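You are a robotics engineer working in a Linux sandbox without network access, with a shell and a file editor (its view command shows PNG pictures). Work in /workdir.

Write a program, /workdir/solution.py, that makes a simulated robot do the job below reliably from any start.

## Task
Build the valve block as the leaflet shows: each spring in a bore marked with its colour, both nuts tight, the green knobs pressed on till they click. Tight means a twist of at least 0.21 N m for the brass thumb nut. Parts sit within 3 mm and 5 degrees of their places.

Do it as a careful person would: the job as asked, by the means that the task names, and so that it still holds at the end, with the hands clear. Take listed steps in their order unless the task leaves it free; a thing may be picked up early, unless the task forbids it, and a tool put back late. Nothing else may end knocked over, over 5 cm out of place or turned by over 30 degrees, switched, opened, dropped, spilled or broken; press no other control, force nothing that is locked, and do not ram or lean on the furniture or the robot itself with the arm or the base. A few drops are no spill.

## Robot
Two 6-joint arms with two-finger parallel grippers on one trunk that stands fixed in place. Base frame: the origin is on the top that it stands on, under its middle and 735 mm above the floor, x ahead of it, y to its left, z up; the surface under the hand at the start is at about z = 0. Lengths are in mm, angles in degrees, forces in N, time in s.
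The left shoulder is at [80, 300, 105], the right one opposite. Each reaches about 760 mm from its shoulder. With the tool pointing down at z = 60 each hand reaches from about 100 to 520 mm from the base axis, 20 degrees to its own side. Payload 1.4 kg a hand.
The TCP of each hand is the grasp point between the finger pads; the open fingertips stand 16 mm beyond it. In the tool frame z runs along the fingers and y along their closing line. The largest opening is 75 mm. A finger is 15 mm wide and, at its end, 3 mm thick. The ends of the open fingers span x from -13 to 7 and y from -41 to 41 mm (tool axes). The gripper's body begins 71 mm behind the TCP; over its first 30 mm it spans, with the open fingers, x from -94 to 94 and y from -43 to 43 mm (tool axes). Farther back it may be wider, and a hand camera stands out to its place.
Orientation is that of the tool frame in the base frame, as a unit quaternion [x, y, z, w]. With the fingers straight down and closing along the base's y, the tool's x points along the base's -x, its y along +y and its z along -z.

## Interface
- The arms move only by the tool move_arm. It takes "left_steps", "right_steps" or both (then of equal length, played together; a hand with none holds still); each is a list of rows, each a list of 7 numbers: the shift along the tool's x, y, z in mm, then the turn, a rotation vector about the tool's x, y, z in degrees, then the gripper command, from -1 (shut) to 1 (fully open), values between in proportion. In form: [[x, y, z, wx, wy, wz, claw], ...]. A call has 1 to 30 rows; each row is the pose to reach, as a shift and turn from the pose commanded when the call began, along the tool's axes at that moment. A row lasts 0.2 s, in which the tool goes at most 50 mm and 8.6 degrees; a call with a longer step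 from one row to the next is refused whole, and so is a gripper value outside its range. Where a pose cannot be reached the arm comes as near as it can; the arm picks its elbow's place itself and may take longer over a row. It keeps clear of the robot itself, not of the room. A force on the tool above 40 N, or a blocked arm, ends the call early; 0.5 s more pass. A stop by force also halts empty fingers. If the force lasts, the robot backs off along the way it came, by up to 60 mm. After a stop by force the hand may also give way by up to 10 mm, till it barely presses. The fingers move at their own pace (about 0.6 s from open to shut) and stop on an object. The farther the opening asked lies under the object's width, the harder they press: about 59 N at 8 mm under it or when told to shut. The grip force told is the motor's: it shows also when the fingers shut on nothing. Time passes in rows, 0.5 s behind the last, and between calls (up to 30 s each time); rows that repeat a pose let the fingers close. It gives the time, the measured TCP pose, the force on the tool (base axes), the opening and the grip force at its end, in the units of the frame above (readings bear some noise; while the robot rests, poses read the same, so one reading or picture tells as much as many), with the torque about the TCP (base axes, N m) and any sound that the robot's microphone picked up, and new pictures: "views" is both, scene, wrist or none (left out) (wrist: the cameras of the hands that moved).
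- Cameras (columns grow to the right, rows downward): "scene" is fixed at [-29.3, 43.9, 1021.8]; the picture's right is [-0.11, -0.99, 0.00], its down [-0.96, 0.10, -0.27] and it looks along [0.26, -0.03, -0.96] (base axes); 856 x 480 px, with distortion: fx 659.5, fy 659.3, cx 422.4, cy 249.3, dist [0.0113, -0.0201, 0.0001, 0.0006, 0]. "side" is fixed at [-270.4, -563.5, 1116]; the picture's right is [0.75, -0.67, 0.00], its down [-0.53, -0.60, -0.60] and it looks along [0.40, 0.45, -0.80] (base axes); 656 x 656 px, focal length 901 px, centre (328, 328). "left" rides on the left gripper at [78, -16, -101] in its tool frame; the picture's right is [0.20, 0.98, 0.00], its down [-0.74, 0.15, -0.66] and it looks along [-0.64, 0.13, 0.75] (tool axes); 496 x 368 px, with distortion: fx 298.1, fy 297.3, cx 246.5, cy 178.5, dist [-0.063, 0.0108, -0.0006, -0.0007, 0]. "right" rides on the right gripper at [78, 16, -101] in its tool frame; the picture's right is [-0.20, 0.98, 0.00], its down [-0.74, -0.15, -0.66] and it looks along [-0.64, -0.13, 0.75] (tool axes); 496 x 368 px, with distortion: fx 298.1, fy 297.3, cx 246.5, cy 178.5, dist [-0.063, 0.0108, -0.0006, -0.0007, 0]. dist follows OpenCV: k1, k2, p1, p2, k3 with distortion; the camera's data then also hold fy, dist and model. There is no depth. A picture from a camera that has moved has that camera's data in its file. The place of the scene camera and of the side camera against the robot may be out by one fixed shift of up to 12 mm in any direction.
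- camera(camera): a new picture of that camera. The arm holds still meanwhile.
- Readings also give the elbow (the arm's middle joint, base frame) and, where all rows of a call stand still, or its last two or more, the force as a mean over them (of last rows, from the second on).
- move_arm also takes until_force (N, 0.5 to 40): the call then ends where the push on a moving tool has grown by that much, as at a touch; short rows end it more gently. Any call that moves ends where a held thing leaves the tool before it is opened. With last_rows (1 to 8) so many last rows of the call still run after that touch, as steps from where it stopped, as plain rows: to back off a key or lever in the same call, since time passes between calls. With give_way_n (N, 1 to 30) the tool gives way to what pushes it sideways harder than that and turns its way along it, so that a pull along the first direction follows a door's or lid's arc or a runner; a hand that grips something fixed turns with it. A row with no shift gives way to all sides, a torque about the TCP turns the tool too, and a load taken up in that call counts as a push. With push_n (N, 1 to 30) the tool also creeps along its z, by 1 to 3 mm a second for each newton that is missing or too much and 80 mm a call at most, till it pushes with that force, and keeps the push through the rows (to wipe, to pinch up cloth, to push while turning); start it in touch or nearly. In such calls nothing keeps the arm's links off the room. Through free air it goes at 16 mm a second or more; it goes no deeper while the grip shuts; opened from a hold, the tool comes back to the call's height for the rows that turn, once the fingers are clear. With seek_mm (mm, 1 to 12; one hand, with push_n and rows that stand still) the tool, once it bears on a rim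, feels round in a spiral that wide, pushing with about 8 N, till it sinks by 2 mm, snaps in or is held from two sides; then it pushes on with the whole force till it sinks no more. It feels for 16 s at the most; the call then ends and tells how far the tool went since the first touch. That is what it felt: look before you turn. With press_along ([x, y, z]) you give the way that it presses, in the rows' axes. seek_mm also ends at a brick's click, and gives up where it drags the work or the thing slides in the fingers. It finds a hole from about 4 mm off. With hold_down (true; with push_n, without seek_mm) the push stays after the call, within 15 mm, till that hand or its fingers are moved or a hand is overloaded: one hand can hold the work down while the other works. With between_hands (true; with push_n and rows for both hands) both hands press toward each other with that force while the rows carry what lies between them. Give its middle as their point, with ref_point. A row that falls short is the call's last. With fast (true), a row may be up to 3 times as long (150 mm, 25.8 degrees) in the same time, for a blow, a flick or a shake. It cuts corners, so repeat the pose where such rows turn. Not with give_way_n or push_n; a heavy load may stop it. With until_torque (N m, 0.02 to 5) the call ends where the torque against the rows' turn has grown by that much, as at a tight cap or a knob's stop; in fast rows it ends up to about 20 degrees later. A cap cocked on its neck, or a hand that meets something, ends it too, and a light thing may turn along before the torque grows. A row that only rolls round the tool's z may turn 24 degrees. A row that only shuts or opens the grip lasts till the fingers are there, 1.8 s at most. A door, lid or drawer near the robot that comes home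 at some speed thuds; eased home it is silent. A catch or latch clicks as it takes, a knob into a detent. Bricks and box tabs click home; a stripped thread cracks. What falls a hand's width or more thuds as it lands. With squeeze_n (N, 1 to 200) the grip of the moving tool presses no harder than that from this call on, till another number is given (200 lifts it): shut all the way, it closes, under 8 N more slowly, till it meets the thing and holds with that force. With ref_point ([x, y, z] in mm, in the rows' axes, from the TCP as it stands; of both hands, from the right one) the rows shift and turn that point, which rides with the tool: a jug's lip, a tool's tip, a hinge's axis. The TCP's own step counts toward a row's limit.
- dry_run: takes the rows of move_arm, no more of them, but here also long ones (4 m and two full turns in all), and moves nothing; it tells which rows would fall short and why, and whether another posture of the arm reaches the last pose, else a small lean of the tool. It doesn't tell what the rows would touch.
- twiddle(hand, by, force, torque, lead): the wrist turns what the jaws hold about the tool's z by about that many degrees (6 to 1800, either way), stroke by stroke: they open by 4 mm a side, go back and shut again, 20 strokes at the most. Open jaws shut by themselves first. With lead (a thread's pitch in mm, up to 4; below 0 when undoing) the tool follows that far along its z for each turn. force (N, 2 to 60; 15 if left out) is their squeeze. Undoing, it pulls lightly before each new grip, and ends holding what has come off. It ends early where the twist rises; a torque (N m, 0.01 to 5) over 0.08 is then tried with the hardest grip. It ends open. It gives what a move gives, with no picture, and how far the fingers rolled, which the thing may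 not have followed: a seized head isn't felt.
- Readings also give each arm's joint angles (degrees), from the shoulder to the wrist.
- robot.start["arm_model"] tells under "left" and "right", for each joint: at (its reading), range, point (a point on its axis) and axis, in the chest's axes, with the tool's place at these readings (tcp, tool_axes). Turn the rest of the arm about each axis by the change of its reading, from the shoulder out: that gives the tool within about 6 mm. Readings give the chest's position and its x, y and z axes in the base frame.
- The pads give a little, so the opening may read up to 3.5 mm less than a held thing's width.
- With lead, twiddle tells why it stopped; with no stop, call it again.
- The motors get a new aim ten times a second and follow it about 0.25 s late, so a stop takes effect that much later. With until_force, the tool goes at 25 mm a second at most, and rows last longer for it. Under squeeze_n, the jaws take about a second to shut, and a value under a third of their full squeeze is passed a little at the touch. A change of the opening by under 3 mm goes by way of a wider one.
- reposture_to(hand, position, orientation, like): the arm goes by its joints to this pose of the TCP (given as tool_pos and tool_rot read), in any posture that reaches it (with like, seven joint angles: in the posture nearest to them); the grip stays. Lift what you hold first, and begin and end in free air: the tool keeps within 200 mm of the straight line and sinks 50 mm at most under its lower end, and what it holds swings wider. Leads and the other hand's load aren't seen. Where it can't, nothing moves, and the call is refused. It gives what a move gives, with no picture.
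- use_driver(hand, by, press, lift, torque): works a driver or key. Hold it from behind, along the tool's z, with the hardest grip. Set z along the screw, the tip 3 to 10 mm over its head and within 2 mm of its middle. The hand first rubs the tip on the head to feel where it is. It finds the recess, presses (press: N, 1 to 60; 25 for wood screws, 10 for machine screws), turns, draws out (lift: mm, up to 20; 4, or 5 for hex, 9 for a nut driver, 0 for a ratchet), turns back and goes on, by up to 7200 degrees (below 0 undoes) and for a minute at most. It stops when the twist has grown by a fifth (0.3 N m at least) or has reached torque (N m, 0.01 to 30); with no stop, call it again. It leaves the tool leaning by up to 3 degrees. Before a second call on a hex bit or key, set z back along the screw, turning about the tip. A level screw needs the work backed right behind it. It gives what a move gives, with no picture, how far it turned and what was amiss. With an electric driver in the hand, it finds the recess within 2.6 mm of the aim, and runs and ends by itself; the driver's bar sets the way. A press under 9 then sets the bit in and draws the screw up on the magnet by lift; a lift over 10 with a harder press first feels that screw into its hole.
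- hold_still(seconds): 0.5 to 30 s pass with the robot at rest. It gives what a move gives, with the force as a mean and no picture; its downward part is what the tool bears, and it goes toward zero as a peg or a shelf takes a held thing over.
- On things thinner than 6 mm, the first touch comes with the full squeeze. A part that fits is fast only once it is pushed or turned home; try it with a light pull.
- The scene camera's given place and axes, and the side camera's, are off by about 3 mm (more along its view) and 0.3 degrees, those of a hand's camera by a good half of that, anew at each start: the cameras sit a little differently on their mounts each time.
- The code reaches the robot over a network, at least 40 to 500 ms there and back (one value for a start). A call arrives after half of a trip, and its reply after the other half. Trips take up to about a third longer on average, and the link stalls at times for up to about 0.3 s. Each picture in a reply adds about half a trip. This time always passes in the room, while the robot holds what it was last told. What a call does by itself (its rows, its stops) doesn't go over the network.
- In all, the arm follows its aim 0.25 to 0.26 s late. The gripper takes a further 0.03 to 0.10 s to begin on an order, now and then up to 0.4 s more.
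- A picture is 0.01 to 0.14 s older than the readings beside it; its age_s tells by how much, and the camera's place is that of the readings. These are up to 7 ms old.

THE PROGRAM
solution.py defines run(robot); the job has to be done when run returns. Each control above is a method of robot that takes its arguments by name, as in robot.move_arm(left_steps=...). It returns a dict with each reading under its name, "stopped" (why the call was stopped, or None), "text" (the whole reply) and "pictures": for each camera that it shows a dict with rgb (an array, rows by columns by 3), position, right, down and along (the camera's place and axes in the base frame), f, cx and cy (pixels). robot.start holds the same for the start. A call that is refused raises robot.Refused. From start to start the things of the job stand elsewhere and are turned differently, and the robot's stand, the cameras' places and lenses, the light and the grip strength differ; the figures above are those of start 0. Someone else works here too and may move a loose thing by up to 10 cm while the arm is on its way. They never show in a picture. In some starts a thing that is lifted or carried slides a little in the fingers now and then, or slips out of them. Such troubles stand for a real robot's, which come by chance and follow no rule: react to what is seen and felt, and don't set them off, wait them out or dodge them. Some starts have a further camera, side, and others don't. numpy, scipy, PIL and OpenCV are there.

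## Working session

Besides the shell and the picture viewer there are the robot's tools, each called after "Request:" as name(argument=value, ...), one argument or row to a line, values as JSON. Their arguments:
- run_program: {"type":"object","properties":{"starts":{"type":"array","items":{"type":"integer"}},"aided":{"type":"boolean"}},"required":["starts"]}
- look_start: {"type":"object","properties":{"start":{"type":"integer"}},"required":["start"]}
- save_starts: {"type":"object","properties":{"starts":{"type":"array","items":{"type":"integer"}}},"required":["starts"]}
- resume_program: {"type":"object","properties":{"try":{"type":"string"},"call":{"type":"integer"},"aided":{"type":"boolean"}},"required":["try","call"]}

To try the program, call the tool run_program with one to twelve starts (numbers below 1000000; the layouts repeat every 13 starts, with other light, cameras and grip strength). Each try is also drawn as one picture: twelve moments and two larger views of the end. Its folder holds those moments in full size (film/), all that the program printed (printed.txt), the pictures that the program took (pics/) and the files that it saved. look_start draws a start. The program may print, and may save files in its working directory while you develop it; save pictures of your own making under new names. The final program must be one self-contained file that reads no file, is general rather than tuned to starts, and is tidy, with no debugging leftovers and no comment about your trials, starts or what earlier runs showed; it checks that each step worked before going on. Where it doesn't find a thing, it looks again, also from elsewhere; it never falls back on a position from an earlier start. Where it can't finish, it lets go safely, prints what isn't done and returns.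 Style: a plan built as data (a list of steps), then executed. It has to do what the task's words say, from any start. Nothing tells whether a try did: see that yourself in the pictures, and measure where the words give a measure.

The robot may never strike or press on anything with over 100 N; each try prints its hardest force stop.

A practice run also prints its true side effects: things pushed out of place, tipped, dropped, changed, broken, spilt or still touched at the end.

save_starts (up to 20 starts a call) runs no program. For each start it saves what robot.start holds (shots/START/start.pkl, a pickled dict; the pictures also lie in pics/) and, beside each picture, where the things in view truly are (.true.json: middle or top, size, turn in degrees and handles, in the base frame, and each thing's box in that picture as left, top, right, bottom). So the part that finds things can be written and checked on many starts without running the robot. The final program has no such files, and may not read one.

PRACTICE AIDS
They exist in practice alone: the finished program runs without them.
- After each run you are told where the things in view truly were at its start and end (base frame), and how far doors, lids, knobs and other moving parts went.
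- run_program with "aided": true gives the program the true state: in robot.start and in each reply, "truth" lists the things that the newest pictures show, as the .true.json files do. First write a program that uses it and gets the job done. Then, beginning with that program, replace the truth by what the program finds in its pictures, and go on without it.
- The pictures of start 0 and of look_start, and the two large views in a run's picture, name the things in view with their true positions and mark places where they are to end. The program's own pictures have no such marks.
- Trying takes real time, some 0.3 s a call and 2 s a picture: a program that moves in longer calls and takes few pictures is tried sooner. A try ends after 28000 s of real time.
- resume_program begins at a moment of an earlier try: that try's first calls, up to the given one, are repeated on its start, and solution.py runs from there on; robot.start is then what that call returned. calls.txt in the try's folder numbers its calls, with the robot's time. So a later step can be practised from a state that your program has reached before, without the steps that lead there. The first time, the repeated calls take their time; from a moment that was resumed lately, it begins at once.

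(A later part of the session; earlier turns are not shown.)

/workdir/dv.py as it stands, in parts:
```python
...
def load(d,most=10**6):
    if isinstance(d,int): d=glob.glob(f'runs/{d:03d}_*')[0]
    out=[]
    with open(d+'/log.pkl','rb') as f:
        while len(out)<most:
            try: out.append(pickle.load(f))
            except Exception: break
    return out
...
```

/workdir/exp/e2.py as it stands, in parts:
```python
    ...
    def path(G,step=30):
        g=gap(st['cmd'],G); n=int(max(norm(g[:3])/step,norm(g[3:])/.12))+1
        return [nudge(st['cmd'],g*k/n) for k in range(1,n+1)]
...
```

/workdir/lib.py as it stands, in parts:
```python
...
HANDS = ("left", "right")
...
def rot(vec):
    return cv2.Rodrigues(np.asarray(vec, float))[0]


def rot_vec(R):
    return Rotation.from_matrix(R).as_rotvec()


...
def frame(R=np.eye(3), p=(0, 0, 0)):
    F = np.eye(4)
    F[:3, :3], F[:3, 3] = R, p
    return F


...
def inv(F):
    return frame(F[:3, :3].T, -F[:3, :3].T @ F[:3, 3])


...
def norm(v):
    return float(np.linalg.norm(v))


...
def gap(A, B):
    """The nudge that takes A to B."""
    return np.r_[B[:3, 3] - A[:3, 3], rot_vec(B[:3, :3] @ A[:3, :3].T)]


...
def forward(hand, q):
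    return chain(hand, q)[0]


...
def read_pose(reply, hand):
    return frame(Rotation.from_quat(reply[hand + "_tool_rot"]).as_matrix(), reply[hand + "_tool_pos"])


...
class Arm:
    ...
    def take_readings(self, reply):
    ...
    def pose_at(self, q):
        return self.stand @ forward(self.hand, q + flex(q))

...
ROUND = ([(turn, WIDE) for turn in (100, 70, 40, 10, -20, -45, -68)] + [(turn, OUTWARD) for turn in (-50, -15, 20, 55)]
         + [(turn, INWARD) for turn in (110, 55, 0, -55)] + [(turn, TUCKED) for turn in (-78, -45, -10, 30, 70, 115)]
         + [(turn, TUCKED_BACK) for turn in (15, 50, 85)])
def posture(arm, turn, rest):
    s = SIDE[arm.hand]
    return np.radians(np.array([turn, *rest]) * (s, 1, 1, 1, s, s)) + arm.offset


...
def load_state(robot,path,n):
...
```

```bash
cd /workdir; for s in 66 67 68 69 70 71 72 73 74 75 76 77; do echo "== $s"; grep '^##' runs/029_start$s/printed.txt | cut -c1-170 | head -40; done
```

```text
== 66
## stock 8 2 2 9 1 1 3 4
## relay cover [309.89 324.7   14.33] [-0.01  0.08  1.  ] -> [150. -20.   0.] [0. 0. 1.] call 228
## TROUBLE call 576 knob -57.0: the knob is not where it was
## stock 7 2 2 7 1 1 2 4
## TROUBLE call 684 knob 57.0: no hand can look at that place
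## stock 6 2 2 7 1 1 2 5
## drag knob [  72.31 -418.53    0.  ] by [ -6.53 -49.57   0.  ] right tool z [ 0.    0.37 -0.93] call 748
## TROUBLE call 760 knob 57.0: the right arm was kept from its goal
## drag knob [  70.57 -423.35    0.  ] by [ -6.53 -49.57   0.  ] right tool z [ 0.    0.37 -0.93] call 764
== 67
## stock 7 2 2 7 1 1 2 4
## stopped stopped in row 5 (left hand): the held thing left the tool; the commanded pose is now the measured one call 110
## TROUBLE call 112 liner 57.0: the liner slipped out of the left hand
## stopped stopped in row 5 (left hand): the arm was blocked; the commanded pose is now the measured one call 128
## TROUBLE call 129 liner 57.0: the left arm was stopped in row 5 (left hand): the arm was blocked; the commanded pose is now the measured one
## stopped stopped in row 5 (left hand): the arm was blocked; the commanded pose is now the measured one call 144
## TROUBLE call 145 liner 57.0: the left arm was stopped in row 5 (left hand): the arm was blocked; the commanded pose is now the measured one
## stopped stopped in row 5 (left hand): the arm was blocked; the commanded pose is now the measured one call 160
## TROUBLE call 161 liner 57.0: the left arm was stopped in row 5 (left hand): the arm was blocked; the commanded pose is now the measured one
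## stopped stopped in row 25 (left hand): the arm was blocked; the commanded pose is now the measured one call 175
## TROUBLE call 176 liner 57.0: the left arm was stopped in row 25 (left hand): the arm was blocked; the commanded pose is now the measured one
## stopped stopped in row 5 (left hand): the arm was blocked; the commanded pose is now the measured one call 191
## TROUBLE call 192 liner 57.0: the left arm was stopped in row 5 (left hand): the arm was blocked; the commanded pose is now the measured one
## stock 7 2 2 8 1 1 2 4
## TROUBLE call 274 red spring -57.0: the red spring cannot be fitted as it is held
## stopped stopped in row 25 (left hand): the arm was blocked; the commanded pose is now the measured one call 294
## TROUBLE call 295 red spring -57.0: the left arm was stopped in row 25 (left hand): the arm was blocked; the commanded pose is now the measured one
## stopped stopped in row 5 (left hand): the arm was blocked; the commanded pose is now the measured one call 310
## TROUBLE call 311 red spring -57.0: the left arm was stopped in row 5 (left hand): the arm was blocked; the commanded pose is now the measured one
## stock 8 3 2 10 1 1 2 4
## TROUBLE call 381 red spring -57.0: the fingers missed the red spring
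## stopped stopped in row 5 (left hand): the arm was blocked; the commanded pose is now the measured one call 397
## TROUBLE call 398 red spring -57.0: the left arm was stopped in row 5 (left hand): the arm was blocked; the commanded pose is now the measured one
## stock 5 3 2 9 1 1 2 4
## TROUBLE call 468 red spring -57.0: the fingers missed the red spring
## stock 6 4 2 9 1 1 2 4
## relay red spring [166.86   1.18   7.  ] [-1.    0.03  0.  ] -> [336.89  14.21   6.47] [-0.77  0.64  0.  ] call 531
## TROUBLE call 544 red spring -57.0: the fingers missed the red spring
## stopped stopped in row 5 (left hand): the arm was blocked; the commanded pose is now the measured one call 560
## TROUBLE call 561 red spring -57.0: the left arm was stopped in row 5 (left hand): the arm was blocked; the commanded pose is now the measured one
== 68
## stock 7 2 2 7 1 1 3 4
## TROUBLE call 83 liner -19.0: the liner is not where it was
## stock 6 2 2 7 1 1 2 4
## relay cover [319.92 187.22  21.96] [-0.  0.  1.] -> [170.   0.   0.] [0. 0. 1.] call 291
## stopped stopped in row 4 (right hand): the held thing left the tool; the commanded pose is now the measured one call 473
## TROUBLE call 474 nut -100.0: the right arm was stopped in row 4 (right hand): the held thing left the tool; the commanded pose is now the measured one
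## stock 6 2 2 7 1 1 2 4
== 69
## stock 7 2 2 8 1 1 2 4
## relay cover [446.07 294.81  16.33] [0.03 0.16 0.99] -> [170. 140.   0.] [0. 0. 1.] call 223
## TROUBLE call 272 gasket 0.0: the left arm cannot reach its goal
## stock 5 2 2 10 1 1 3 4
== 70
## stock 6 2 2 7 1 1 3 4
## TROUBLE call 403 nut 100.0: no hand can look at that place
## stock 6 2 2 5 1 1 2 4
## TROUBLE call 463 nut 100.0: no hand can look at that place
## stock 5 2 2 6 1 1 2 4
## TROUBLE call 521 nut 100.0: no hand can look at that place
## stock 6 2 2 6 1 1 2 4
## TROUBLE call 579 nut 100.0: no hand can look at that place
## stock 6 2 2 5 1 1 2 4
## TROUBLE call 637 nut 100.0: no hand can look at that place
## stock 5 2 2 6 1 1 2 4
## TROUBLE call 695 nut 100.0: no hand can look at that place
## stock 6 2 2 6 1 1 2 4
## TROUBLE call 753 nut 100.0: no hand can look at that place
## stock 6 2 2 5 1 1 2 4
## TROUBLE call 811 nut 100.0: no hand can look at that place
== 71
## stock 6 2 2 8 1 1 2 4
## relay cover [320.93 313.62  14.23] [-0.02  0.07  1.  ] -> [170. -60.   0.] [0. 0. 1.] call 227
## TROUBLE call 352 gasket 0.0: the gasket would not go in
## TROUBLE call 352 gasket 0.0: there is no place to set the gasket down
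## TROUBLE call 352 gasket 0.0: there is no place to set the gasket down
## TROUBLE call 352 gasket 0.0: there is no place to set the gasket down
## TROUBLE call 352 gasket 0.0: there is no place to set the gasket down
## TROUBLE call 352 gasket 0.0: there is no place to set the gasket down
## TROUBLE call 352 gasket 0.0: there is no place to set the gasket down
## TROUBLE call 352 gasket 0.0: there is no place to set the gasket down
== 72
## stock 4 2 2 10 1 1 3 4
## TROUBLE call 82 liner -19.0: the liner slipped out of the right hand
## stock 4 2 2 9 1 1 2 5
## stopped stopped in row 10 (left hand): the held thing left the tool; the commanded pose is now the measured one call 305
## TROUBLE call 307 cover 0.0: the cover slipped out of the left hand
## stock 4 2 2 8 1 1 2 3
## TROUBLE call 508 cover 0.0: the cover would not go in
## TROUBLE call 508 cover 0.0: there is no place to set the cover down
## TROUBLE call 508 cover 0.0: there is no place to set the cover down
## TROUBLE call 508 cover 0.0: there is no place to set the cover down
## TROUBLE call 508 cover 0.0: there is no place to set the cover down
## TROUBLE call 508 cover 0.0: there is no place to set the cover down
## TROUBLE call 508 cover 0.0: there is no place to set the cover down
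== 73
## stock 6 2 2 8 1 1 2 4
## relay cover [450.52  24.71  14.25] [ 0.35 -0.02  0.94] -> [168.94   0.     4.43] [ 0.18 -0.    0.98] call 235
== 74
## stock 7 2 2 8 1 1 2 4
## relay cover [444.89 285.02  18.97] [ 0.06 -0.18  0.98] -> [170.  80.   0.] [0. 0. 1.] call 236
== 75
## stock 5 3 2 5 1 1 2 4
== 76
## stock 6 2 2 8 1 1 2 4
## relay nut [ 148. -300.    8.] [0. 0. 1.] -> [189.86 100.02   0.22] [ 0.02 -0.    1.  ] call 404
## TROUBLE call 563 knob -57.0: the knob is not where it was
## stock 4 2 2 6 1 1 2 4
== 77
## stock 5 2 2 7 1 1 2 4
```

```bash
cd /workdir; sed -n 1,200p runs/029_start67/printed.txt | cut -c1-220 | sed -n 1,90p; sed -n 105,135p runs/029_start67/calls.txt | cut -c1-250
```

```text
body [259.97  -2.41  50.  ] 89.93 ['red', 'blue', 'blue', 'red'] call 73
  left True [ 0.38 -0.47  0.69 -8.92 -0.72  3.5 ] [-34.66   2.38   3.29] [-0.06 -0.53 -0.  ]
  right True [-0.15 -0.28 -0.52  0.06  0.53  0.93] [-1.24 -1.74 -2.66] [ 0.23 -0.4   0.  ]
  liner (322,34,0 0.93) (418,56,0 0.88) (194,32,0 0.88) (208,162,0 0.86) (216,-456,0 0.49) (212,-570,0 0.42) (220,-504,0 0.39)
  red spring (246,-286,20 0.96) (248,-206,20 0.93)
  blue spring (246,-248,20 0.93) (248,-166,20 0.80)
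  spool (298,-288,5 0.84) (298,-246,5 0.83) (300,-208,5 0.79) (300,-168,5 0.77) (406,-512,0 0.23) (392,-314,0 0.19) (420,-486,0 0.14)
  gasket (315,258,11 1.00)
  cover (417,-104,-1 1.00)
  nut (402,-310,0 0.87) (156,-64,0 0.66)
  knob (386,-256,0 0.98) (494,-326,0 0.96) (170,-192,0 0.93) (330,-44,0 0.93)
## stock 7 2 2 7 1 1 2 4
Step(action='put in', kind='liner', x=np.float64(-57.0)) call 73 t 241.1 258.0
  pick liner right merit 0.92 score 0.93 [322.  34.   0.] tilt 0 yaw -20 gape 43 call 73
  sight liner 0.91 88 [ 0.69  1.96 -0.02] [ 0.05 -0.03 -0.  ]
  width 24.0 46.1 [-0.51 -0.5  -1.56]
  grip 0.76 64 [ 0.18  0.13 -0.08] [ 0.04  0.05 -0.  ] w 24.0 | slid 0.79 69 [-0.02  0.09  0.41] 0.1
  grip 0.72 60 [-0.36 -0.02  0.14] [ 0.01 -0.54  0.  ] w 23.6 | slid 0.83 69 [-0.42  0.09 -0.69] -1.7
  body 1.0 250 [0.71 0.72 0.63] [ 0.15  0.02 -0.11]
  grip 0.73 61 [-0.07 -0.    0.  ] [ 0.   -0.14  0.  ] w 23.6 | slid 0.82 68 [-0.12  0.06 -0.73] -1.1
  body 1.0 250 [0.87 0.6  0.55] [ 0.12  0.01 -0.08]
  over miss [-0.22 -0.01 -0.49] 0.09
  peck [ 0.  0. -8.] [ 0.01  0.89 -8.43] [-0.4, -0.3, -0.1]
  peck [  0.01   0.89 -22.  ] [ -0.4    0.24 -22.65] [1.3, 0.5, -0.6]
  body 1.0 269 [0.87 0.59 0.37] [0.15 0.04 0.04]
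  height liner 1.0 24 [-0.22  0.06  0.4 ]
Step(action='put in', kind='liner', x=np.float64(-19.0)) call 83 t 241.1 306.0
  pick liner right merit 0.95 score 0.88 [194.  32.   0.] tilt 0 yaw 90 gape 43 call 83
  sight liner 0.79 77 [-0.12  2.34  0.11] [ 0.1  -0.07  0.  ]
  width 24.0 45.8 [-0.16  0.09  0.65]
  grip 0.75 64 [-0.16  0.06  0.21] [ 0.02 -0.03  0.  ] w 24.3 | slid 0.75 64 [-0.79 -0.07  1.71] 0.3
  grip 0.79 67 [ 0.12  0.05 -0.08] [ 0.03 -0.01  0.  ] w 24.3 | slid 0.76 64 [ 0.5   0.14 -1.  ] -0.2
  body 1.0 243 [0.33 0.89 0.29] [0.17 0.03 0.05]
  grip 0.75 64 [-0.01  0.01 -0.05] [ 0.   -0.03 -0.  ] w 24.3 | slid 0.76 64 [ 0.4   0.09 -1.11] -0.3
  body 1.0 238 [0.86 0.79 0.14] [ 0.22  0.04 -0.03]
  over miss [-0.31 -0.48  3.59] -0.08
  peck [ 0.  0. -8.] [ 0.32 -0.29 -8.38] [1.3, 1.8, -0.4]
  peck [  0.32  -0.29 -22.  ] [  0.39  -0.54 -22.48] [-0.2, 1.6, 0.7]
  body 1.0 256 [-0.21  0.98  0.31] [0.1  0.06 0.12]
  height liner 1.0 24 [-0.1   0.07  0.33]
Step(action='put in', kind='liner', x=np.float64(19.0)) call 94 t 241.1 332.9
  pick liner left merit 0.88 score 0.86 [208. 162.   0.] tilt 8 yaw -40 gape 43 call 94
  sight liner 0.94 95 [-0.45 -0.65  0.26] [-0.1  -0.05  0.  ]
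  width 23.5 47.1 [ 0.33 -0.2   0.22]
  grip 0.9 77 [-0.18 -0.01 -0.35] [ 0.   -0.16 -0.  ] w 23.5 | slid 0.93 81 [ 0.06 -0.1  -1.04] -0.5
  grip 0.87 75 [ 0.13 -0.03 -0.2 ] [ 0.   -0.12 -0.  ] w 23.5 | slid 0.9 77 [ 0.28 -0.09 -0.71] -0.4
  body 1.0 250 [-0.63 -0.96  0.14] [-0.24  0.09  0.02]
  grip 0.85 73 [ 0.04 -0.01 -0.08] [ 0.   -0.03 -0.  ] w 23.5 | slid 0.87 75 [ 0.17 -0.05 -0.49] -0.2
  body 1.0 250 [-0.56 -0.82  0.01] [-0.3   0.14  0.07]
  over miss [-0.06 -0.15 -0.69] 0.27
  peck [ 0.  0. -8.] [ 0.07  0.23 -9.07] [-0.3, -0.6, 0.8]
  peck [  0.07   0.23 -22.  ] [  0.19   0.19 -20.96] [0.5, -0.9, 1.1]
  body 1.0 266 [ 0.18 -0.41 -0.17] [-0.32  0.06  0.17]
  height liner 1.0 24 [-0.12  0.14  0.05]
Step(action='put in', kind='liner', x=np.float64(57.0)) call 106 t 367.0 341.3
  pick liner left merit 0.80 score 0.88 [418.  56.   0.] tilt 16 yaw -30 gape 43 call 106
  sight liner 0.96 98 [2.83 0.69 0.41] [-0.14 -0.03  0.  ]
  width 23.6 46.4 [-0.1   0.65 -1.85]
## stopped stopped in row 5 (left hand): the held thing left the tool; the commanded pose is now the measured one call 110
put in the liner: the liner slipped out of the left hand
## TROUBLE call 112 liner 57.0: the liner slipped out of the left hand
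## stopped stopped in row 5 (left hand): the arm was blocked; the commanded pose is now the measured one call 128
put in the liner: the left arm was stopped in row 5 (left hand): the arm was blocked; the commanded pose is now the measured one
## TROUBLE call 129 liner 57.0: the left arm was stopped in row 5 (left hand): the arm was blocked; the commanded pose is now the measured one
## stopped stopped in row 5 (left hand): the arm was blocked; the commanded pose is now the measured one call 144
put in the liner: the left arm was stopped in row 5 (left hand): the arm was blocked; the commanded pose is now the measured one
## TROUBLE call 145 liner 57.0: the left arm was stopped in row 5 (left hand): the arm was blocked; the commanded pose is now the measured one
## stopped stopped in row 5 (left hand): the arm was blocked; the commanded pose is now the measured one call 160
put in the liner: the left arm was stopped in row 5 (left hand): the arm was blocked; the commanded pose is now the measured one
## TROUBLE call 161 liner 57.0: the left arm was stopped in row 5 (left hand): the arm was blocked; the commanded pose is now the measured one
## stopped stopped in row 25 (left hand): the arm was blocked; the commanded pose is now the measured one call 175
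put in the liner: the left arm was stopped in row 25 (left hand): the arm was blocked; the commanded pose is now the measured one
## TROUBLE call 176 liner 57.0: the left arm was stopped in row 25 (left hand): the arm was blocked; the commanded pose is now the measured one
## stopped stopped in row 5 (left hand): the arm was blocked; the commanded pose is now the measured one call 191
put in the liner: the left arm was stopped in row 5 (left hand): the arm was blocked; the commanded pose is now the measured one
## TROUBLE call 192 liner 57.0: the left arm was stopped in row 5 (left hand): the arm was blocked; the commanded pose is now the measured one
body [259.97  -2.41  50.  ] 89.93 ['red', 'blue', 'blue', 'red'] call 250
  left True [ 0.38 -0.47  0.69 -8.92 -0.72  3.5 ] [-34.66   2.38   3.29] [-0.06 -0.53 -0.  ]
  right True [-0.15 -0.28 -0.52  0.06  0.53  0.93] [-1.24 -1.74 -2.66] [ 0.23 -0.4   0.  ]
  liner (416,54,0 0.86 M) (214,-568,0 0.45) (216,-454,0 0.43) (220,-506,0 0.41)
  red spring (246,-286,20 0.96) (248,-206,20 0.91)
  blue spring (246,-248,20 0.92) (248,-168,20 0.87)
  spool (300,-288,5 0.85) (300,-208,5 0.84) (298,-246,5 0.84) (302,-168,5 0.79) (408,-512,0 0.23) (436,-526,0 0.19 M) (420,-490,0 0.17) (398,-308,0 0.15 M)
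  gasket (314,259,13 1.00)
  cover (417,-103,-0 1.00)
  nut (402,-310,0 0.87) (156,-64,0 0.72)
  knob (328,-44,0 0.98) (384,-254,0 0.98) (494,-326,0 0.96) (170,-192,0 0.92)
## stock 7 2 2 8 1 1 2 4
Step(action='put in', kind='liner', x=np.float64(57.0)) call 250 t 708.8 796.2
  examine liner [416.  54.  22.] [(0.97, array([417.99,  53.61,  22.01]), array([0., 0., 1.]), -2)] call 254
105 365.1 s move_arm
106 367.0 s move_arm
107 371.1 s move_arm
108 373.6 s move_arm
109 375.0 s move_arm
110 377.4 s move_arm
111 378.3 s reposture_to
112 379.3 s move_arm
113 386.1 s move_arm
114 387.3 s move_arm
115 388.4 s move_arm
116 393.6 s move_arm
117 396.1 s move_arm
118 398.5 s move_arm
119 401.0 s move_arm
120 403.5 s move_arm
121 405.8 s move_arm
122 407.8 s move_arm
123 412.5 s move_arm
124 415.0 s move_arm
125 417.5 s move_arm
126 419.9 s move_arm
127 425.8 s move_arm
128 428.0 s move_arm
129 428.8 s reposture_to
130 434.2 s move_arm
131 435.2 s move_arm
132 440.6 s move_arm
133 443.3 s move_arm
134 445.8 s move_arm
135 448.3 s move_arm
```

View /workdir/runs/029_start67/film.png

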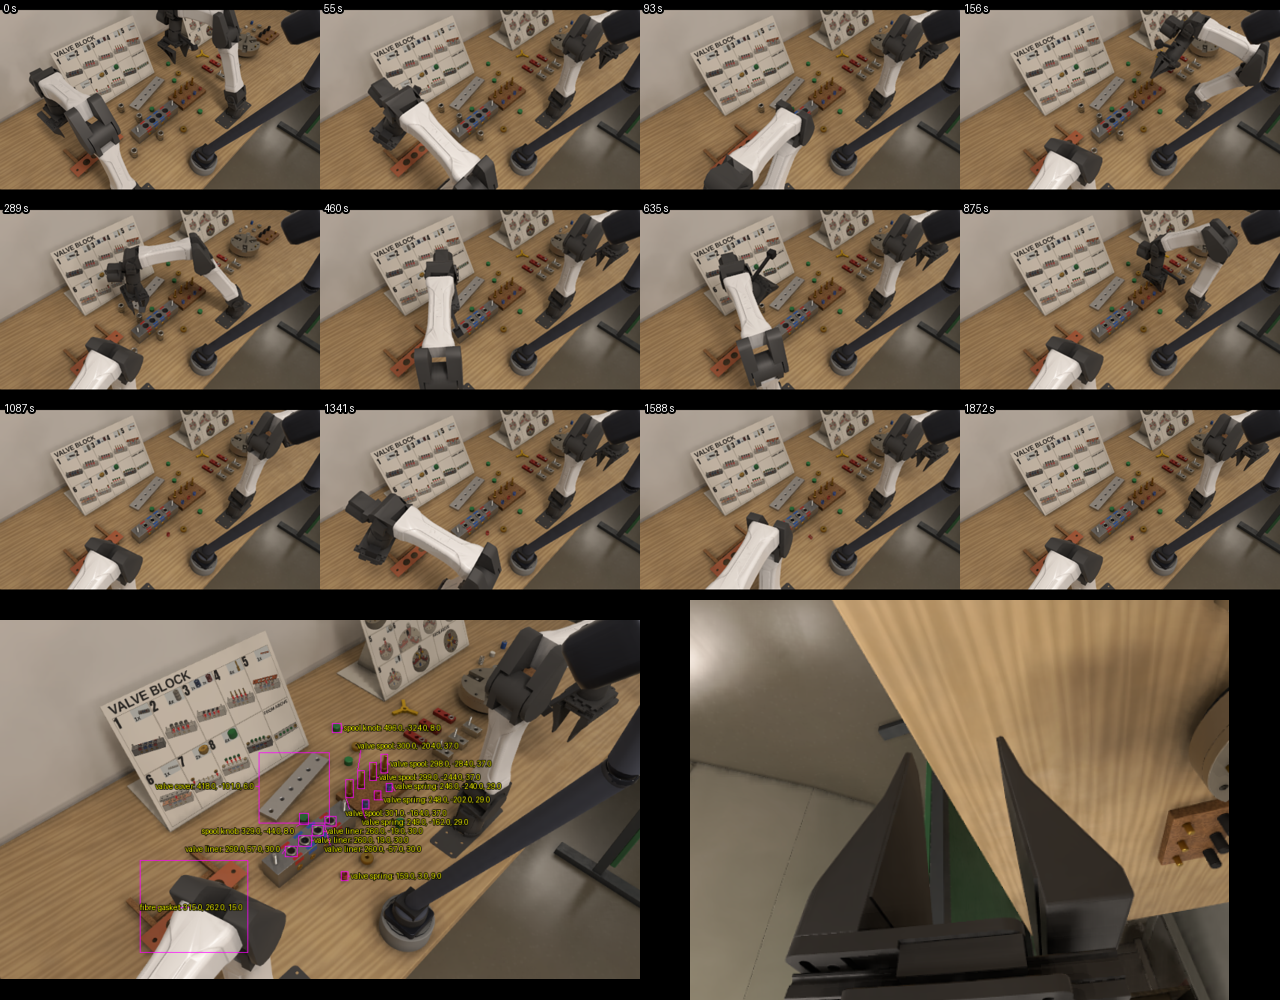

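```bash
cd /workdir; cat > /tmp/a.py <<'E'
import sys; sys.path.insert(0,'/workdir')
from dv import *
L=load('runs/029_start67',200)
for n in list(range(11,17))+list(range(125,132))+[143,144,159,160,174,175,190,191]:
    name,kw,r=L[n]
    print(n,name,len(kw.get('left_steps',[])),'t',r['time'],np.array(r['left_joint angles']),np.array(r['left_tool_pos']),r['left_ft_force'],r['left_torque'],r['stopped'])
print(L[128][2]['text'])
print(np.array(L[128][1]['left_steps']))
print(np.array(L[15][1]['left_steps']))
E
python3 /tmp/a.py
```

```text
11 move_arm 9 t 36.3 [15.3 -7.6  0.  91.6 83.7 90.3  0.1] [282.6 240.1 208. ] [1.0, 0.9, 0.7] [-0.01, -0.02, 0.01] None
12 move_arm 9 t 38.7 [-19.6  -8.2   0.   92.5  83.9  90.3   0.3] [272.3 376.4 206. ] [-1.2, -1.1, -1.8] [0.05, -0.01, -0.01] None
13 move_arm 9 t 41.2 [-54.7  -8.1   0.   92.1  84.2  90.    0.3] [191.  484.4 207.1] [0.4, 0.5, 1.7] [-0.03, 0.05, 0.0] None
14 move_arm 25 t 46.9 [-104.8  -19.2    0.    99.4   84.2  103.5   95.3] [  3.4 527.8 219.1] [0.3, 0.8, 1.9] [-0.09, -0.05, -0.03] None
15 move_arm 5 t 48.5 [-110.   -20.1    0.   100.1   84.2  105.   104.9] [-23.1 523.3 221.7] [0.6, -0.6, -1.7] [0.01, 0.03, 0.02] None
16 move_arm 13 t 51.8 [-55.4 -19.6   0.   99.9  83.4 104.7 104.6] [196.9 500.  221.7] [0.5, 0.7, 0.3] [0.07, -0.01, -0.05] None
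125 move_arm 9 t 417.5 [-26.7  -8.3   0.   91.8  84.1  90.2   0. ] [262.6 402.3 209.5] [-1.7, -0.4, -1.3] [0.02, 0.0, -0.02] None
126 move_arm 9 t 419.9 [-62.2  -7.6   0.   92.3  84.   90.   -0.1] [166.  500.9 204.7] [-0.2, -0.3, -2.0] [0.02, -0.02, -0.02] None
127 move_arm 25 t 425.8 [-112.   -18.9    0.    99.2   84.6  103.6   95.2] [-24.4 518.2 219.4] [-1.0, 1.0, 1.4] [-0.03, -0.02, -0.02] None
128 move_arm 5 t 428.0 [-117.1  -20.     0.    99.9   84.4  104.7  104.8] [-48.9 510.9 221.9] [0.4, -0.1, -0.5] [0.02, 0.0, -0.03] stopped in row 5 (left hand): the arm was blocked; the commanded pose is now the measured one
129 reposture_to 0 t 428.8 [-117.   -20.     0.    99.9   84.4  104.7  104.8] [-48.7 511.1 221.9] [0.4, 0.0, -0.8] [0.01, 0.01, 0.0] None
130 move_arm 23 t 434.2 [-100.    -4.8    0.    97.9   79.9   89.9    0.1] [ 20.3 527.9 170.8] [0.3, -1.4, -1.8] [-0.02, 0.05, -0.01] None
131 move_arm 0 t 435.2 [-100.    -4.8    0.    97.9   79.9   89.9    0.1] [ 20.3 528.  170.8] [-0.4, -0.5, -2.0] [0.0, 0.05, 0.0] None
143 move_arm 25 t 472.9 [-118.6  -18.9    0.    99.3   84.3  103.7   95.2] [-49.6 507.8 219. ] [0.7, 1.2, -0.2] [-0.03, -0.03, 0.01] None
144 move_arm 5 t 475.1 [-123.8  -20.1    0.   100.2   84.   104.9  105. ] [-74.1 497.4 221. ] [1.0, -0.1, 0.9] [-0.01, -0.01, 0.0] stopped in row 5 (left hand): the arm was blocked; the commanded pose is now the measured one
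159 move_arm 25 t 519.6 [-105.   -18.9    0.    99.1   85.   103.4   94.7] [  3.9 525.4 219.2] [1.0, 1.0, 1.9] [-0.03, -0.05, -0.03] None
160 move_arm 5 t 521.8 [-110.2  -20.1    0.   100.    84.5  104.9  104.6] [-23.1 521.7 221.2] [-0.1, 0.1, -0.3] [0.03, -0.03, 0.0] stopped in row 5 (left hand): the arm was blocked; the commanded pose is now the measured one
174 move_arm 9 t 560.3 [-62.   -8.3   0.   92.4  83.7  90.   -0.3] [166.1 500.6 207.1] [0.2, 0.5, 0.7] [-0.03, 0.02, 0.02] None
175 move_arm 25 t 566.5 [-111.7  -18.9    0.    99.4   84.7  103.3   95.3] [-22.1 518.2 217.8] [-0.2, -0.5, 0.5] [0.02, -0.01, -0.02] stopped in row 25 (left hand): the arm was blocked; the commanded pose is now the measured one
190 move_arm 25 t 610.9 [-118.6  -18.8    0.    99.3   84.6  103.9   95.4] [-49.6 506.8 217.9] [-0.2, 2.0, 2.3] [-0.01, -0.02, -0.02] None
191 move_arm 5 t 613.0 [-123.9  -20.     0.   100.3   84.3  104.9  104.8] [-73.7 496.3 220. ] [0.2, 0.1, 0.2] [-0.01, 0.03, 0.02] stopped in row 5 (left hand): the arm was blocked; the commanded pose is now the measured one
time: 428.0
left_tool_pos: [-48.9, 510.9, 221.9]
left_tool_rot: [0.912, 0.367, -0.14, -0.121]
left_ft_force: [0.4, -0.1, -0.5]
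left_torque: [0.02, 0.0, -0.03]
left_width: 1.4
left_grasp_force: 0.0
left_joint angles: [-117.1, -20.0, 0.0, 99.9, 84.4, 104.7, 104.8]
left_elbow: [89.7, 237.2, 353.4]
right_tool_pos: [19.1, -527.3, 171.2]
right_tool_rot: [0.763, 0.643, -0.049, 0.04]
right_ft_force: [0.0, 0.1, 0.4]
right_torque: [-0.03, 0.0, 0.0]
right_width: 31.9
right_grasp_force: 0.0
right_joint angles: [-100.1, -5.1, 0.0, 98.1, 79.8, 90.0, -0.4]
right_elbow: [63.9, -297.4, 366.9]
left joints allow a turn about the tool's z of: [240.0, -10.0]
chest position: [0.0, 0.1, 105.0]
chest axes: [[1.0, 0.0, 0.0], [0.0, 1.0, 0.0], [0.0, 0.0, 1.0]]
stops so far: 1
stopped in row 5 (left hand): the arm was blocked; the commanded pose is now the measured one
[[-10.1   -2.37   1.77  -0.16  -1.14  -5.83  -0.95]
 [-20.55  -4.3    3.4   -0.26  -2.3  -11.66  -0.95]
 [-25.9   -5.09   4.16  -0.29  -2.88 -14.57  -0.95]
 [-25.9   -5.09   4.16  -0.29  -2.88 -14.57  -0.95]
 [-23.9   -7.02   3.93  -0.39  -2.5  -13.99  -0.95]]
[[-10.18  -2.39   1.88  -0.18  -1.16  -5.82  -0.95]
 [-20.7   -4.34   3.62  -0.3   -2.34 -11.64  -0.95]
 [-26.09  -5.13   4.44  -0.34  -2.93 -14.55  -0.95]
 [-26.09  -5.13   4.44  -0.34  -2.93 -14.55  -0.95]
 [-24.1   -5.83   4.25  -0.71  -2.58 -13.91  -0.95]]
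```

```bash
cd /workdir; sed -n 90,260p runs/029_start67/printed.txt | cut -c1-260 | grep -v -e '^  left True' -e '^  right True' -e '^  knob' -e '^  nut' -e '^  cover' -e '^  gasket' -e '^  spool' -e '^  liner (' -e 'blocked' -e '^body'
```

```text
  examine liner [416.  54.  22.] [(0.97, array([417.99,  53.61,  22.01]), array([0., 0., 1.]), -2)] call 254
  pick liner left merit 0.80 score 0.86 [417.98  53.59   0.01] tilt 16 yaw -32 gape 43 call 254
  sight liner 0.95 97 [-0.1  -0.02  0.44] [-0.12 -0.03  0.  ]
  width 23.7 47.3 [-0.12 -0.75  0.01]
  grip 0.83 71 [ 0.19 -0.05  0.05] [ 0.01 -0.28 -0.  ] w 23.7 | slid 0.83 71 [ 0.24 -0.1  -0.21] -0.5
  grip 0.88 76 [ 0.05 -0.05 -0.17] [ 0.   -0.11 -0.  ] w 23.7 | slid 0.91 78 [ 0.2  -0.14 -0.82] -0.5
  body 1.0 250 [-1.16 -0.07  0.09] [-0.19  0.03 -0.02]
  grip 0.91 78 [ 0.03 -0.01 -0.06] [ 0.   -0.04 -0.  ] w 23.7 | slid 0.92 79 [ 0.12 -0.07 -0.52] -0.4
  body 1.0 243 [-1.32 -0.34  0.06] [-0.13  0.04  0.04]
  over miss [-0.41 -0.29  1.16] -0.07
  peck [ 0.  0. -8.] [-0.08 -0.19 -5.06] [2.7, -0.9, 0.2]
  peck [ -0.08  -0.19 -22.  ] [ -0.43   0.51 -22.96] [0.3, 0.0, -0.8]
  body 1.0 269 [-1.09 -0.36 -0.13] [-0.23  0.05 -0.08]
  height liner 0.92 22 [0.16 0.04 0.29]
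Step(action='put in', kind='red spring', x=np.float64(-57.0)) call 266 t 853.9 796.2
  pick red spring right merit 0.86 score 0.96 [ 246. -286.   20.] tilt 0 yaw 10 gape 32 call 266
  sight red spring 0.95 40 [ 2.43  0.72 -0.24] [ 0.01 -0.03  0.  ]
  width 12.5 35.2 [ 8.1  -1.34 11.48]
  grip 0.79 19 [-0.59  0.36  0.31] [ 0.03  0.   -0.  ] w 12.5 | slid 0.79 19 [-1.52  0.16  1.66] 0.3
put in the red spring: the red spring cannot be fitted as it is held
## TROUBLE call 274 red spring -57.0: the red spring cannot be fitted as it is held
  grip 1.0 24 [-0.14  0.11  0.2 ] [ 0.01 -0.02 -0.  ] w 12.5 | slid 1.0 24 [-0.76 -0.02  0.96] -0.8
  red spring (248,-202,20 0.93) (182,-0,0 0.99 M) (299,-451,7 0.57 M L)
  blue spring (246,-244,20 0.87) (250,-166,20 0.85)
## stock 8 3 2 10 1 1 2 4
Step(action='put in', kind='red spring', x=np.float64(-57.0)) call 369 t 1081.7 1169.5
  examine red spring [182.07  -0.11   9.  ] [(1.0, array([181.23,  -0.41,   9.  ]), array([-0.,  0.,  1.]), 1)] call 374
  pick red spring right merit 0.86 score 0.99 [181.23  -0.41   0.  ] tilt 0 yaw 71 gape 32 call 374
  sight red spring 0.97 38 [ 1.71  1.6  -0.15] [ 0.02 -0.01 -0.  ]
  width 0.0 45.6 [12.36 -2.12 -7.12]
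put in the red spring: the fingers missed the red spring
## TROUBLE call 381 red spring -57.0: the fingers missed the red spring
  red spring (248,-204,20 0.96) (189,-3,0 1.00 M) (298,-452,7 0.60 M L)
  blue spring (246,-242,20 0.96) (250,-164,20 0.90)
## stock 5 3 2 9 1 1 2 4
Step(action='put in', kind='red spring', x=np.float64(-57.0)) call 456 t 1383.6 1471.2
  examine red spring [188.9   -3.08   9.  ] [(1.0, array([188.56,  -2.24,   9.  ]), array([-0., -0.,  1.]), -6)] call 461
  pick red spring right merit 0.85 score 1.00 [188.56  -2.24   0.  ] tilt 0 yaw 84 gape 32 call 461
  sight red spring 1.0 36 [ 0.4   1.61 -0.15] [ 0.02 -0.    0.  ]
  width 17.9 35.3 [21.36 -5.16 10.17]
put in the red spring: the fingers missed the red spring
## TROUBLE call 468 red spring -57.0: the fingers missed the red spring
  red spring (248,-202,20 0.93) (348,-585,7 0.55 M L) (176,-1,7 0.82 M L) (309,-441,7 0.56 M L)
  blue spring (250,-164,20 0.84) (248,-244,20 0.80)
## stock 6 4 2 9 1 1 2 4
Step(action='put in', kind='red spring', x=np.float64(-57.0)) call 527 t 1639.9 1727.2
  examine red spring [167.35  -0.49   7.  ] [(0.94, array([166.86,   1.18,   7.  ]), array([-1.  ,  0.03,  0.  ]), -180)] call 531
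## relay red spring [166.86   1.18   7.  ] [-1.    0.03  0.  ] -> [336.89  14.21   6.47] [-0.77  0.64  0.  ] call 531
  pick red spring right merit 0.25 score 0.82 [175.85   0.9    7.  ] tilt 90 yaw -180 gape 36 call 531
  sight red spring 0.4 14 [0.5  0.64 0.  ] [-0.   -0.    1.07]
  examine red spring [166.86   1.18   7.  ] [(1.0, array([169.18,   0.64,   7.  ]), array([ 1.  , -0.04, -0.  ]), 177)] call 537
  width 12.4 35.8 [11.82 -0.61  1.41]
put in the red spring: the fingers missed the red spring
## TROUBLE call 544 red spring -57.0: the fingers missed the red spring
Stopped: could not put in the red spring. Not done: put in the red spring, put in the blue spring, put in the blue spring, put in the red spring, put in the spool, put in the spool, put in the spool, put in the spool, lay on the gasket, lay on the cover, screw
SUMMARY left 16 calls 563 wall 1984 cpu 192 MB 314
TROUBLE call 381 red spring -57.0: the fingers missed the red spring
stock 5 3 2 9 1 1 2 4
TROUBLE call 468 red spring -57.0: the fingers missed the red spring
stock 6 4 2 9 1 1 2 4
relay red spring [166.86   1.18   7.  ] [-1.    0.03  0.  ] -> [336.89  14.21   6.47] [-0.77  0.64  0.  ] call
TROUBLE call 544 red spring -57.0: the fingers missed the red spring
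```

```bash
cd /workdir; cat > /tmp/a.py <<'E'
import sys; sys.path.insert(0,'/workdir')
from dv import *
L=load('runs/029_start67',200)
job=load_state(None,'runs/029_start67/states.pkl',100); a=job.bench.arms['left']
for n in [6,7,13,14,15,16,127,128,143,144,159,160,174,175,190,191]:
    a.take_readings(L[n][2]); d=gap(forward('left',a.read),a.pose); print(n,d[:3],norm(d[:3]),np.degrees(norm(d[3:])),bool(L[n][2]['stopped']))
for s in range(66,78):
    job=load_state(None,f'runs/029_start{s}/states.pkl',100)
    for h,a in job.bench.arms.items():
        print(s,h,np.degrees(a.offset),[int(norm(gap(forward(h,posture(a,*p)-a.offset),a.pose_at(posture(a,*p)))[:3])) for p in ROUND])
E
python3 /tmp/a.py
```

```text
6 [-9.48  9.72 11.97] 18.10157000910294 7.196328409966144 False
7 [-9.82 -5.05 11.47] 15.917668756958406 7.1497713879347655 False
13 [-14.01  29.27   5.3 ] 32.87572235944718 9.308766688908827 False
14 [-45.7   36.2   12.98] 59.72779565889967 9.471275876563489 False
15 [-48.8   34.55  13.75] 61.35207613274304 9.483296040039676 False
16 [-17.85  30.81  16.32] 39.17105719576137 9.904465896486093 False
127 [-49.8   34.97  12.45] 62.11297787831446 9.423471940923063 False
128 [-52.7   32.86  13.42] 63.537519298113274 9.409747746408538 True
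143 [-53.41  33.21  12.28] 64.0769477406931 9.370177818983294 False
144 [-56.08  30.72  13.28] 65.30306526507299 9.362816638611346 True
159 [-45.77  36.42  12.52] 59.82038560361533 9.478224807800167 False
160 [-48.92  34.59  13.6 ] 61.44040760542732 9.481688923061267 True
174 [-17.66  31.88   5.25] 36.81660261733445 9.256252955905639 False
175 [-49.66  35.1   12.28] 62.038708930772906 9.414366702042598 True
190 [-53.44  33.29  12.05] 64.1023471606186 9.383115254112601 False
191 [-56.16  30.81  13.03] 65.36622469912052 9.368355874419866 True
66 left [-0.32 -0.1  -0.22 -0.09  0.73  2.18] [6, 5, 4, 3, 2, 1, 2, 2, 1, 1, 2, 4, 4, 3, 1, 2, 2, 3, 4, 5, 5, 3, 3, 2]
66 right [-0.3   0.24 -0.14  1.23  1.71 -1.33] [4, 3, 3, 3, 3, 4, 6, 5, 2, 2, 5, 10, 5, 2, 6, 6, 4, 3, 2, 3, 5, 7, 9, 11]
67 left [ 0.38 -0.47  0.69 -8.92 -0.72  3.5 ] [54, 43, 30, 18, 16, 24, 34, 31, 12, 13, 33, 61, 38, 18, 34, 39, 26, 17, 26, 42, 57, 20, 30, 42]
67 right [-0.15 -0.28 -0.52  0.06  0.53  0.93] [4, 4, 4, 4, 4, 4, 4, 3, 3, 3, 3, 4, 3, 4, 5, 5, 5, 4, 4, 3, 3, 4, 4, 5]
68 left [ 0.29  0.73 -0.2  -0.31 -1.65  2.4 ] [12, 10, 8, 6, 2, 3, 7, 7, 3, 0, 4, 12, 6, 2, 5, 7, 4, 3, 7, 9, 11, 6, 9, 13]
68 right [ 0.18  0.45 -0.28 -0.99 -1.03  0.35] [12, 9, 6, 3, 4, 6, 9, 5, 1, 3, 7, 12, 7, 3, 5, 9, 6, 3, 5, 8, 12, 4, 5, 8]
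69 left [-0.18  0.23 -0.22  0.38  0.54 -0.93] [6, 4, 3, 3, 3, 4, 6, 1, 2, 2, 3, 6, 3, 3, 3, 6, 5, 4, 3, 3, 5, 1, 2, 4]
69 right [-0.01  0.02 -0.12 -4.24 -0.63 -1.52] [29, 23, 16, 8, 6, 11, 17, 14, 4, 8, 19, 32, 21, 8, 16, 19, 11, 7, 14, 23, 31, 11, 17, 23]
70 left [-0.14  0.44 -0.3   1.61  0.42 -2.77] [13, 10, 7, 5, 5, 6, 9, 4, 2, 4, 7, 16, 11, 6, 6, 10, 7, 6, 7, 9, 12, 6, 8, 11]
70 right [-1.01  0.44 -0.4   2.41  2.62 -3.93] [5, 6, 7, 7, 8, 9, 10, 9, 4, 4, 9, 14, 7, 4, 10, 9, 7, 5, 5, 6, 7, 11, 14, 18]
71 left [ 0.25 -0.15  0.03  1.01 -0.8   2.1 ] [4, 3, 3, 3, 4, 5, 6, 4, 2, 2, 5, 8, 4, 2, 5, 6, 5, 3, 2, 2, 5, 6, 8, 9]
71 right [-0.44  0.45 -0.67  2.19  1.79  1.25] [6, 4, 2, 0, 2, 4, 6, 5, 2, 3, 6, 14, 9, 5, 8, 7, 4, 1, 3, 5, 8, 8, 11, 14]
72 left [ 0.24 -0.19  0.06  1.04 -0.61 -1.16] [7, 5, 3, 1, 2, 3, 5, 3, 1, 3, 5, 11, 8, 4, 5, 6, 4, 3, 3, 6, 8, 6, 8, 10]
72 right [ 0.11  0.05 -0.07  3.87 -0.19 -1.21] [21, 16, 11, 7, 10, 14, 18, 14, 6, 6, 14, 26, 16, 8, 17, 20, 15, 10, 9, 16, 23, 10, 15, 21]
73 left [-0.31 -0.03 -0.14 -0.73  1.69  0.77] [12, 9, 6, 4, 3, 5, 7, 2, 1, 3, 6, 11, 7, 3, 2, 8, 5, 4, 6, 9, 11, 5, 6, 7]
73 right [ 0.02  0.68 -0.14  1.48 -0.17  0.92] [10, 6, 3, 3, 4, 7, 10, 4, 2, 2, 5, 14, 8, 4, 6, 11, 7, 5, 3, 5, 9, 5, 8, 11]
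74 left [-0.06  0.34  0.19 -0.05  0.19 -1.9 ] [6, 4, 3, 3, 3, 4, 6, 0, 0, 1, 3, 7, 4, 3, 3, 6, 4, 3, 3, 3, 5, 1, 3, 6]
74 right [-0.55 -0.09 -0.08  1.09  0.7   4.03] [10, 8, 6, 4, 3, 3, 5, 3, 2, 4, 7, 15, 12, 8, 6, 6, 4, 5, 7, 9, 11, 8, 10, 11]
75 left [ 0.   -0.03 -0.26  1.98  0.64 -0.75] [12, 9, 6, 4, 5, 7, 9, 6, 2, 3, 7, 15, 9, 4, 7, 11, 8, 5, 6, 9, 12, 4, 8, 11]
75 right [ 0.  0.  0.  0. -0. -0.] [5, 4, 3, 3, 4, 5, 6, 3, 2, 2, 3, 5, 3, 3, 4, 6, 5, 4, 3, 3, 4, 4, 5, 6]
76 left [-0.64  0.51  0.07 -1.    3.17 -0.18] [17, 13, 9, 6, 7, 10, 13, 5, 1, 4, 9, 15, 9, 3, 4, 13, 9, 6, 8, 12, 16, 7, 7, 9]
76 right [ 0.27  0.15 -0.19 -0.04 -1.25 -3.29] [12, 9, 7, 5, 5, 6, 9, 3, 2, 3, 4, 10, 7, 4, 2, 9, 7, 6, 7, 9, 11, 6, 7, 8]
77 left [-0.    0.75  0.17 -5.11  1.15  7.09] [40, 31, 20, 8, 5, 15, 25, 22, 9, 6, 19, 43, 28, 12, 21, 27, 15, 5, 17, 31, 42, 17, 22, 28]
77 right [ 0. -0. -0. -0. -0. -0.] [9, 6, 5, 4, 5, 7, 10, 5, 4, 4, 6, 11, 6, 4, 6, 10, 8, 6, 5, 6, 8, 7, 9, 11]
```

```bash
cd /workdir; cat > /tmp/a.py <<'E'
import sys; sys.path.insert(0,'/workdir')
from dv import *
def lags(d):
    L=load(d); cmd={h:read_pose(L[0][2],h) for h in HANDS}; out=[]
    for n,(name,kw,r) in enumerate(L):
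        if name=='reposture_to': cmd[kw['hand']]=frame(Rotation.from_quat(kw['orientation']).as_matrix(),kw['position']); print(n,'reposture',kw['hand'])
        if name!='move_arm': continue
        if r['stopped']: print(n,'STOP',r['stopped'][:70])
        for h in HANDS:
            if h+'_steps' in kw:
                s=np.array(kw[h+'_steps'][-1]); cmd[h]=cmd[h]@frame(rot(np.radians(s[3:6])),s[:3])
                g=inv(cmd[h])@read_pose(r,h); out.append((n,h,g[:3,3],np.degrees(rot_vec(g[:3,:3]))))
    return out,L
for s in (67,72,68):
    print('=====',s)
    o,L=lags(f'runs/029_start{s}')
    for h in HANDS:
        for a in range(0,len(L),40):
            x=[np.r_[t,r] for n,hh,t,r in o if hh==h and a<=n<a+40]
            if len(x)>4: print(h,a,len(x),np.median(x,0))
E
python3 /tmp/a.py
```

```text
===== 67
110 STOP stopped in row 5 (left hand): the held thing left the tool; the comman
111 reposture left
128 STOP stopped in row 5 (left hand): the arm was blocked; the commanded pose 
129 reposture left
144 STOP stopped in row 5 (left hand): the arm was blocked; the commanded pose 
145 reposture left
160 STOP stopped in row 5 (left hand): the arm was blocked; the commanded pose 
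161 reposture left
175 STOP stopped in row 25 (left hand): the arm was blocked; the commanded pose
176 reposture left
191 STOP stopped in row 5 (left hand): the arm was blocked; the commanded pose 
192 reposture left
294 STOP stopped in row 25 (left hand): the arm was blocked; the commanded pose
295 reposture left
310 STOP stopped in row 5 (left hand): the arm was blocked; the commanded pose 
311 reposture left
397 STOP stopped in row 5 (left hand): the arm was blocked; the commanded pose 
398 reposture left
560 STOP stopped in row 5 (left hand): the arm was blocked; the commanded pose 
561 reposture left
left 0 29 [-0.13 -0.3   0.22 -0.02 -0.01 -0.  ]
left 40 9 [ 0.42 -0.88 -0.12  0.01  0.24  0.07]
left 80 22 [ 0.34 -0.26 -0.03 -0.07  0.03  0.  ]
left 120 36 [ 0.29  0.23 -0.35 -0.16  0.14 -0.02]
left 160 34 [-0.18  0.42 -0.02 -0.22  0.06 -0.03]
left 200 23 [ 0.21 -0.5   0.13 -0.13  0.06 -0.04]
left 240 17 [ 0.36  0.26  0.19 -0.02  0.24 -0.07]
left 280 34 [-0.12 -0.08  0.06 -0.17  0.05 -0.09]
left 320 22 [ 0.56  0.52  0.16 -0.07  0.01 -0.06]
left 360 15 [-0.29  0.42  0.43 -0.29  0.22  0.02]
left 400 28 [-0.19 -0.24  0.38 -0.13 -0.01 -0.04]
left 440 9 [ 0.01  0.4   0.07 -0.17 -0.02 -0.16]
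left 480 20 [ 0.11  0.29 -0.01 -0.08 -0.02 -0.09]
left 520 13 [-0.11 -0.16  0.12 -0.15  0.1  -0.13]
right 0 10 [-0.23  0.32  0.49 -0.07  0.05  0.02]
right 40 31 [-0.13 -0.09  0.16  0.02  0.02  0.02]
right 80 17 [-0.24  0.22  1.82  0.18 -0.02  0.06]
right 200 17 [ 0.35 -1.53  3.15  0.54  0.34 -0.3 ]
right 240 23 [-0.14  2.85  2.21 -0.39  0.01 -0.49]
right 320 18 [ 3.12 -2.81  4.47  0.55  0.47 -0.77]
right 360 24 [-0.65  2.04  2.4   0.3  -0.32 -0.94]
right 400 12 [-0.85 -1.98  5.4   0.49 -0.03 -0.72]
right 440 31 [-0.31 -0.01  2.46  0.07 -0.   -0.98]
right 480 20 [ 0.62 -4.04  4.76  0.58 -0.09 -0.72]
right 520 27 [ 1.05  5.62  2.19  0.04  0.21 -1.09]
===== 72
305 STOP stopped in row 10 (left hand): the held thing left the tool; the comma
306 reposture left
left 0 29 [-0.61 -0.27  0.48  0.    0.04 -0.07]
left 40 9 [-0.28 -0.5   0.58 -0.03  0.18 -0.01]
left 80 29 [-0.76 -0.23  0.89 -0.04 -0.05 -0.02]
left 120 7 [ 0.48 -0.07  0.96 -0.15 -0.01 -0.03]
left 160 23 [-0.32  0.44  1.23 -0.06  0.19 -0.12]
left 240 7 [ 0.61 -0.4   0.33  0.12 -0.04 -0.15]
left 280 34 [-0.14 -0.22  1.23  0.    0.06 -0.11]
left 320 19 [ 0.17  0.12  0.58  0.01 -0.04 -0.01]
right 0 10 [ 0.03  0.26 -0.14 -0.14  0.05  0.07]
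right 40 31 [-0.1   0.08 -0.03  0.08  0.07 -0.1 ]
right 80 11 [-1.5   0.04  2.2  -0.08 -0.08  0.08]
right 120 33 [ 0.03  0.36  0.86 -0.04  0.05  0.05]
right 160 17 [ 0.53 -0.16  0.02  0.04  0.18  0.01]
right 200 40 [ 0.47  0.18  0.53 -0.02  0.18 -0.01]
right 240 33 [0.3  0.07 1.8  0.07 0.16 0.05]
right 280 5 [-0.83  1.51  0.71 -0.06  0.01 -0.51]
right 320 21 [-0.75 -0.53  1.92 -0.05  0.02 -0.43]
right 360 40 [-0.22  3.33  4.04 -0.26  0.17 -0.44]
right 400 40 [-1.73  3.24  6.98 -0.5   0.03 -0.46]
right 440 40 [-1.68  3.4   7.07 -0.44  0.07 -0.43]
right 480 31 [-1.91  3.54  7.25 -0.44  0.15 -0.39]
===== 68
473 STOP stopped in row 4 (right hand): the held thing left the tool; the comma
474 reposture right
left 0 29 [ 0.11 -0.44 -0.05 -0.06  0.05  0.02]
left 40 9 [ 0.02 -0.35 -0.    0.01  0.23 -0.13]
left 80 29 [ 0.04 -0.22  0.02  0.04  0.15 -0.02]
left 160 29 [-0.12 -0.31  1.39  0.2  -0.32 -0.01]
left 280 32 [-0.08  0.04  0.29  0.01  0.11 -0.1 ]
left 320 13 [ 0.95 -0.55  0.68  0.13  0.32 -0.06]
left 480 25 [ 0.53 -0.42  0.81 -0.06  0.02  0.05]
left 560 31 [ 0.4   0.09  1.1  -0.12 -0.02 -0.69]
left 600 40 [ 0.4   0.14  0.66 -0.15  0.04 -0.19]
left 640 40 [ 0.14  0.27  0.5  -0.15 -0.05 -0.58]
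left 680 10 [-0.6   0.    2.98 -0.01 -0.38  0.01]
right 0 10 [-0.78  0.07  0.15  0.05 -0.02  0.04]
right 40 31 [ 0.08 -0.19  0.57  0.05  0.05  0.03]
right 80 11 [ 0.15  0.44  1.31 -0.05  0.11 -0.03]
right 120 40 [ 0.4  -0.12  0.25  0.08  0.07 -0.02]
right 160 11 [0.78 0.19 0.17 0.07 0.12 0.01]
right 200 40 [ 0.27  0.54 -0.59  0.02  0.03 -0.04]
right 240 38 [ 0.37  0.49  0.34  0.06 -0.01  0.05]
right 280 8 [-1.87  0.91 -0.33 -0.11 -0.24 -0.27]
right 320 27 [ 0.1   0.44  0.17 -0.09  0.15  0.04]
right 360 40 [-1.38  1.7  -0.28 -0.   -0.21 -0.68]
right 400 40 [-1.54  1.76 -1.8  -0.04 -0.31 -0.76]
right 440 35 [-1.16  0.96 -1.25 -0.   -0.14 -0.36]
right 480 15 [-0.87  0.44 -0.04  0.03  0.04  0.08]
right 520 40 [ 0.05  0.5   0.3  -0.21 -0.03  0.04]
right 560 9 [-0.82  0.77  0.76 -0.27 -0.11 -0.09]
right 680 30 [ 0.05 -0.55 -0.1   0.01  0.16  0.06]
right 720 30 [-0.34 -0.3   0.39  0.06  0.22  0.12]
```

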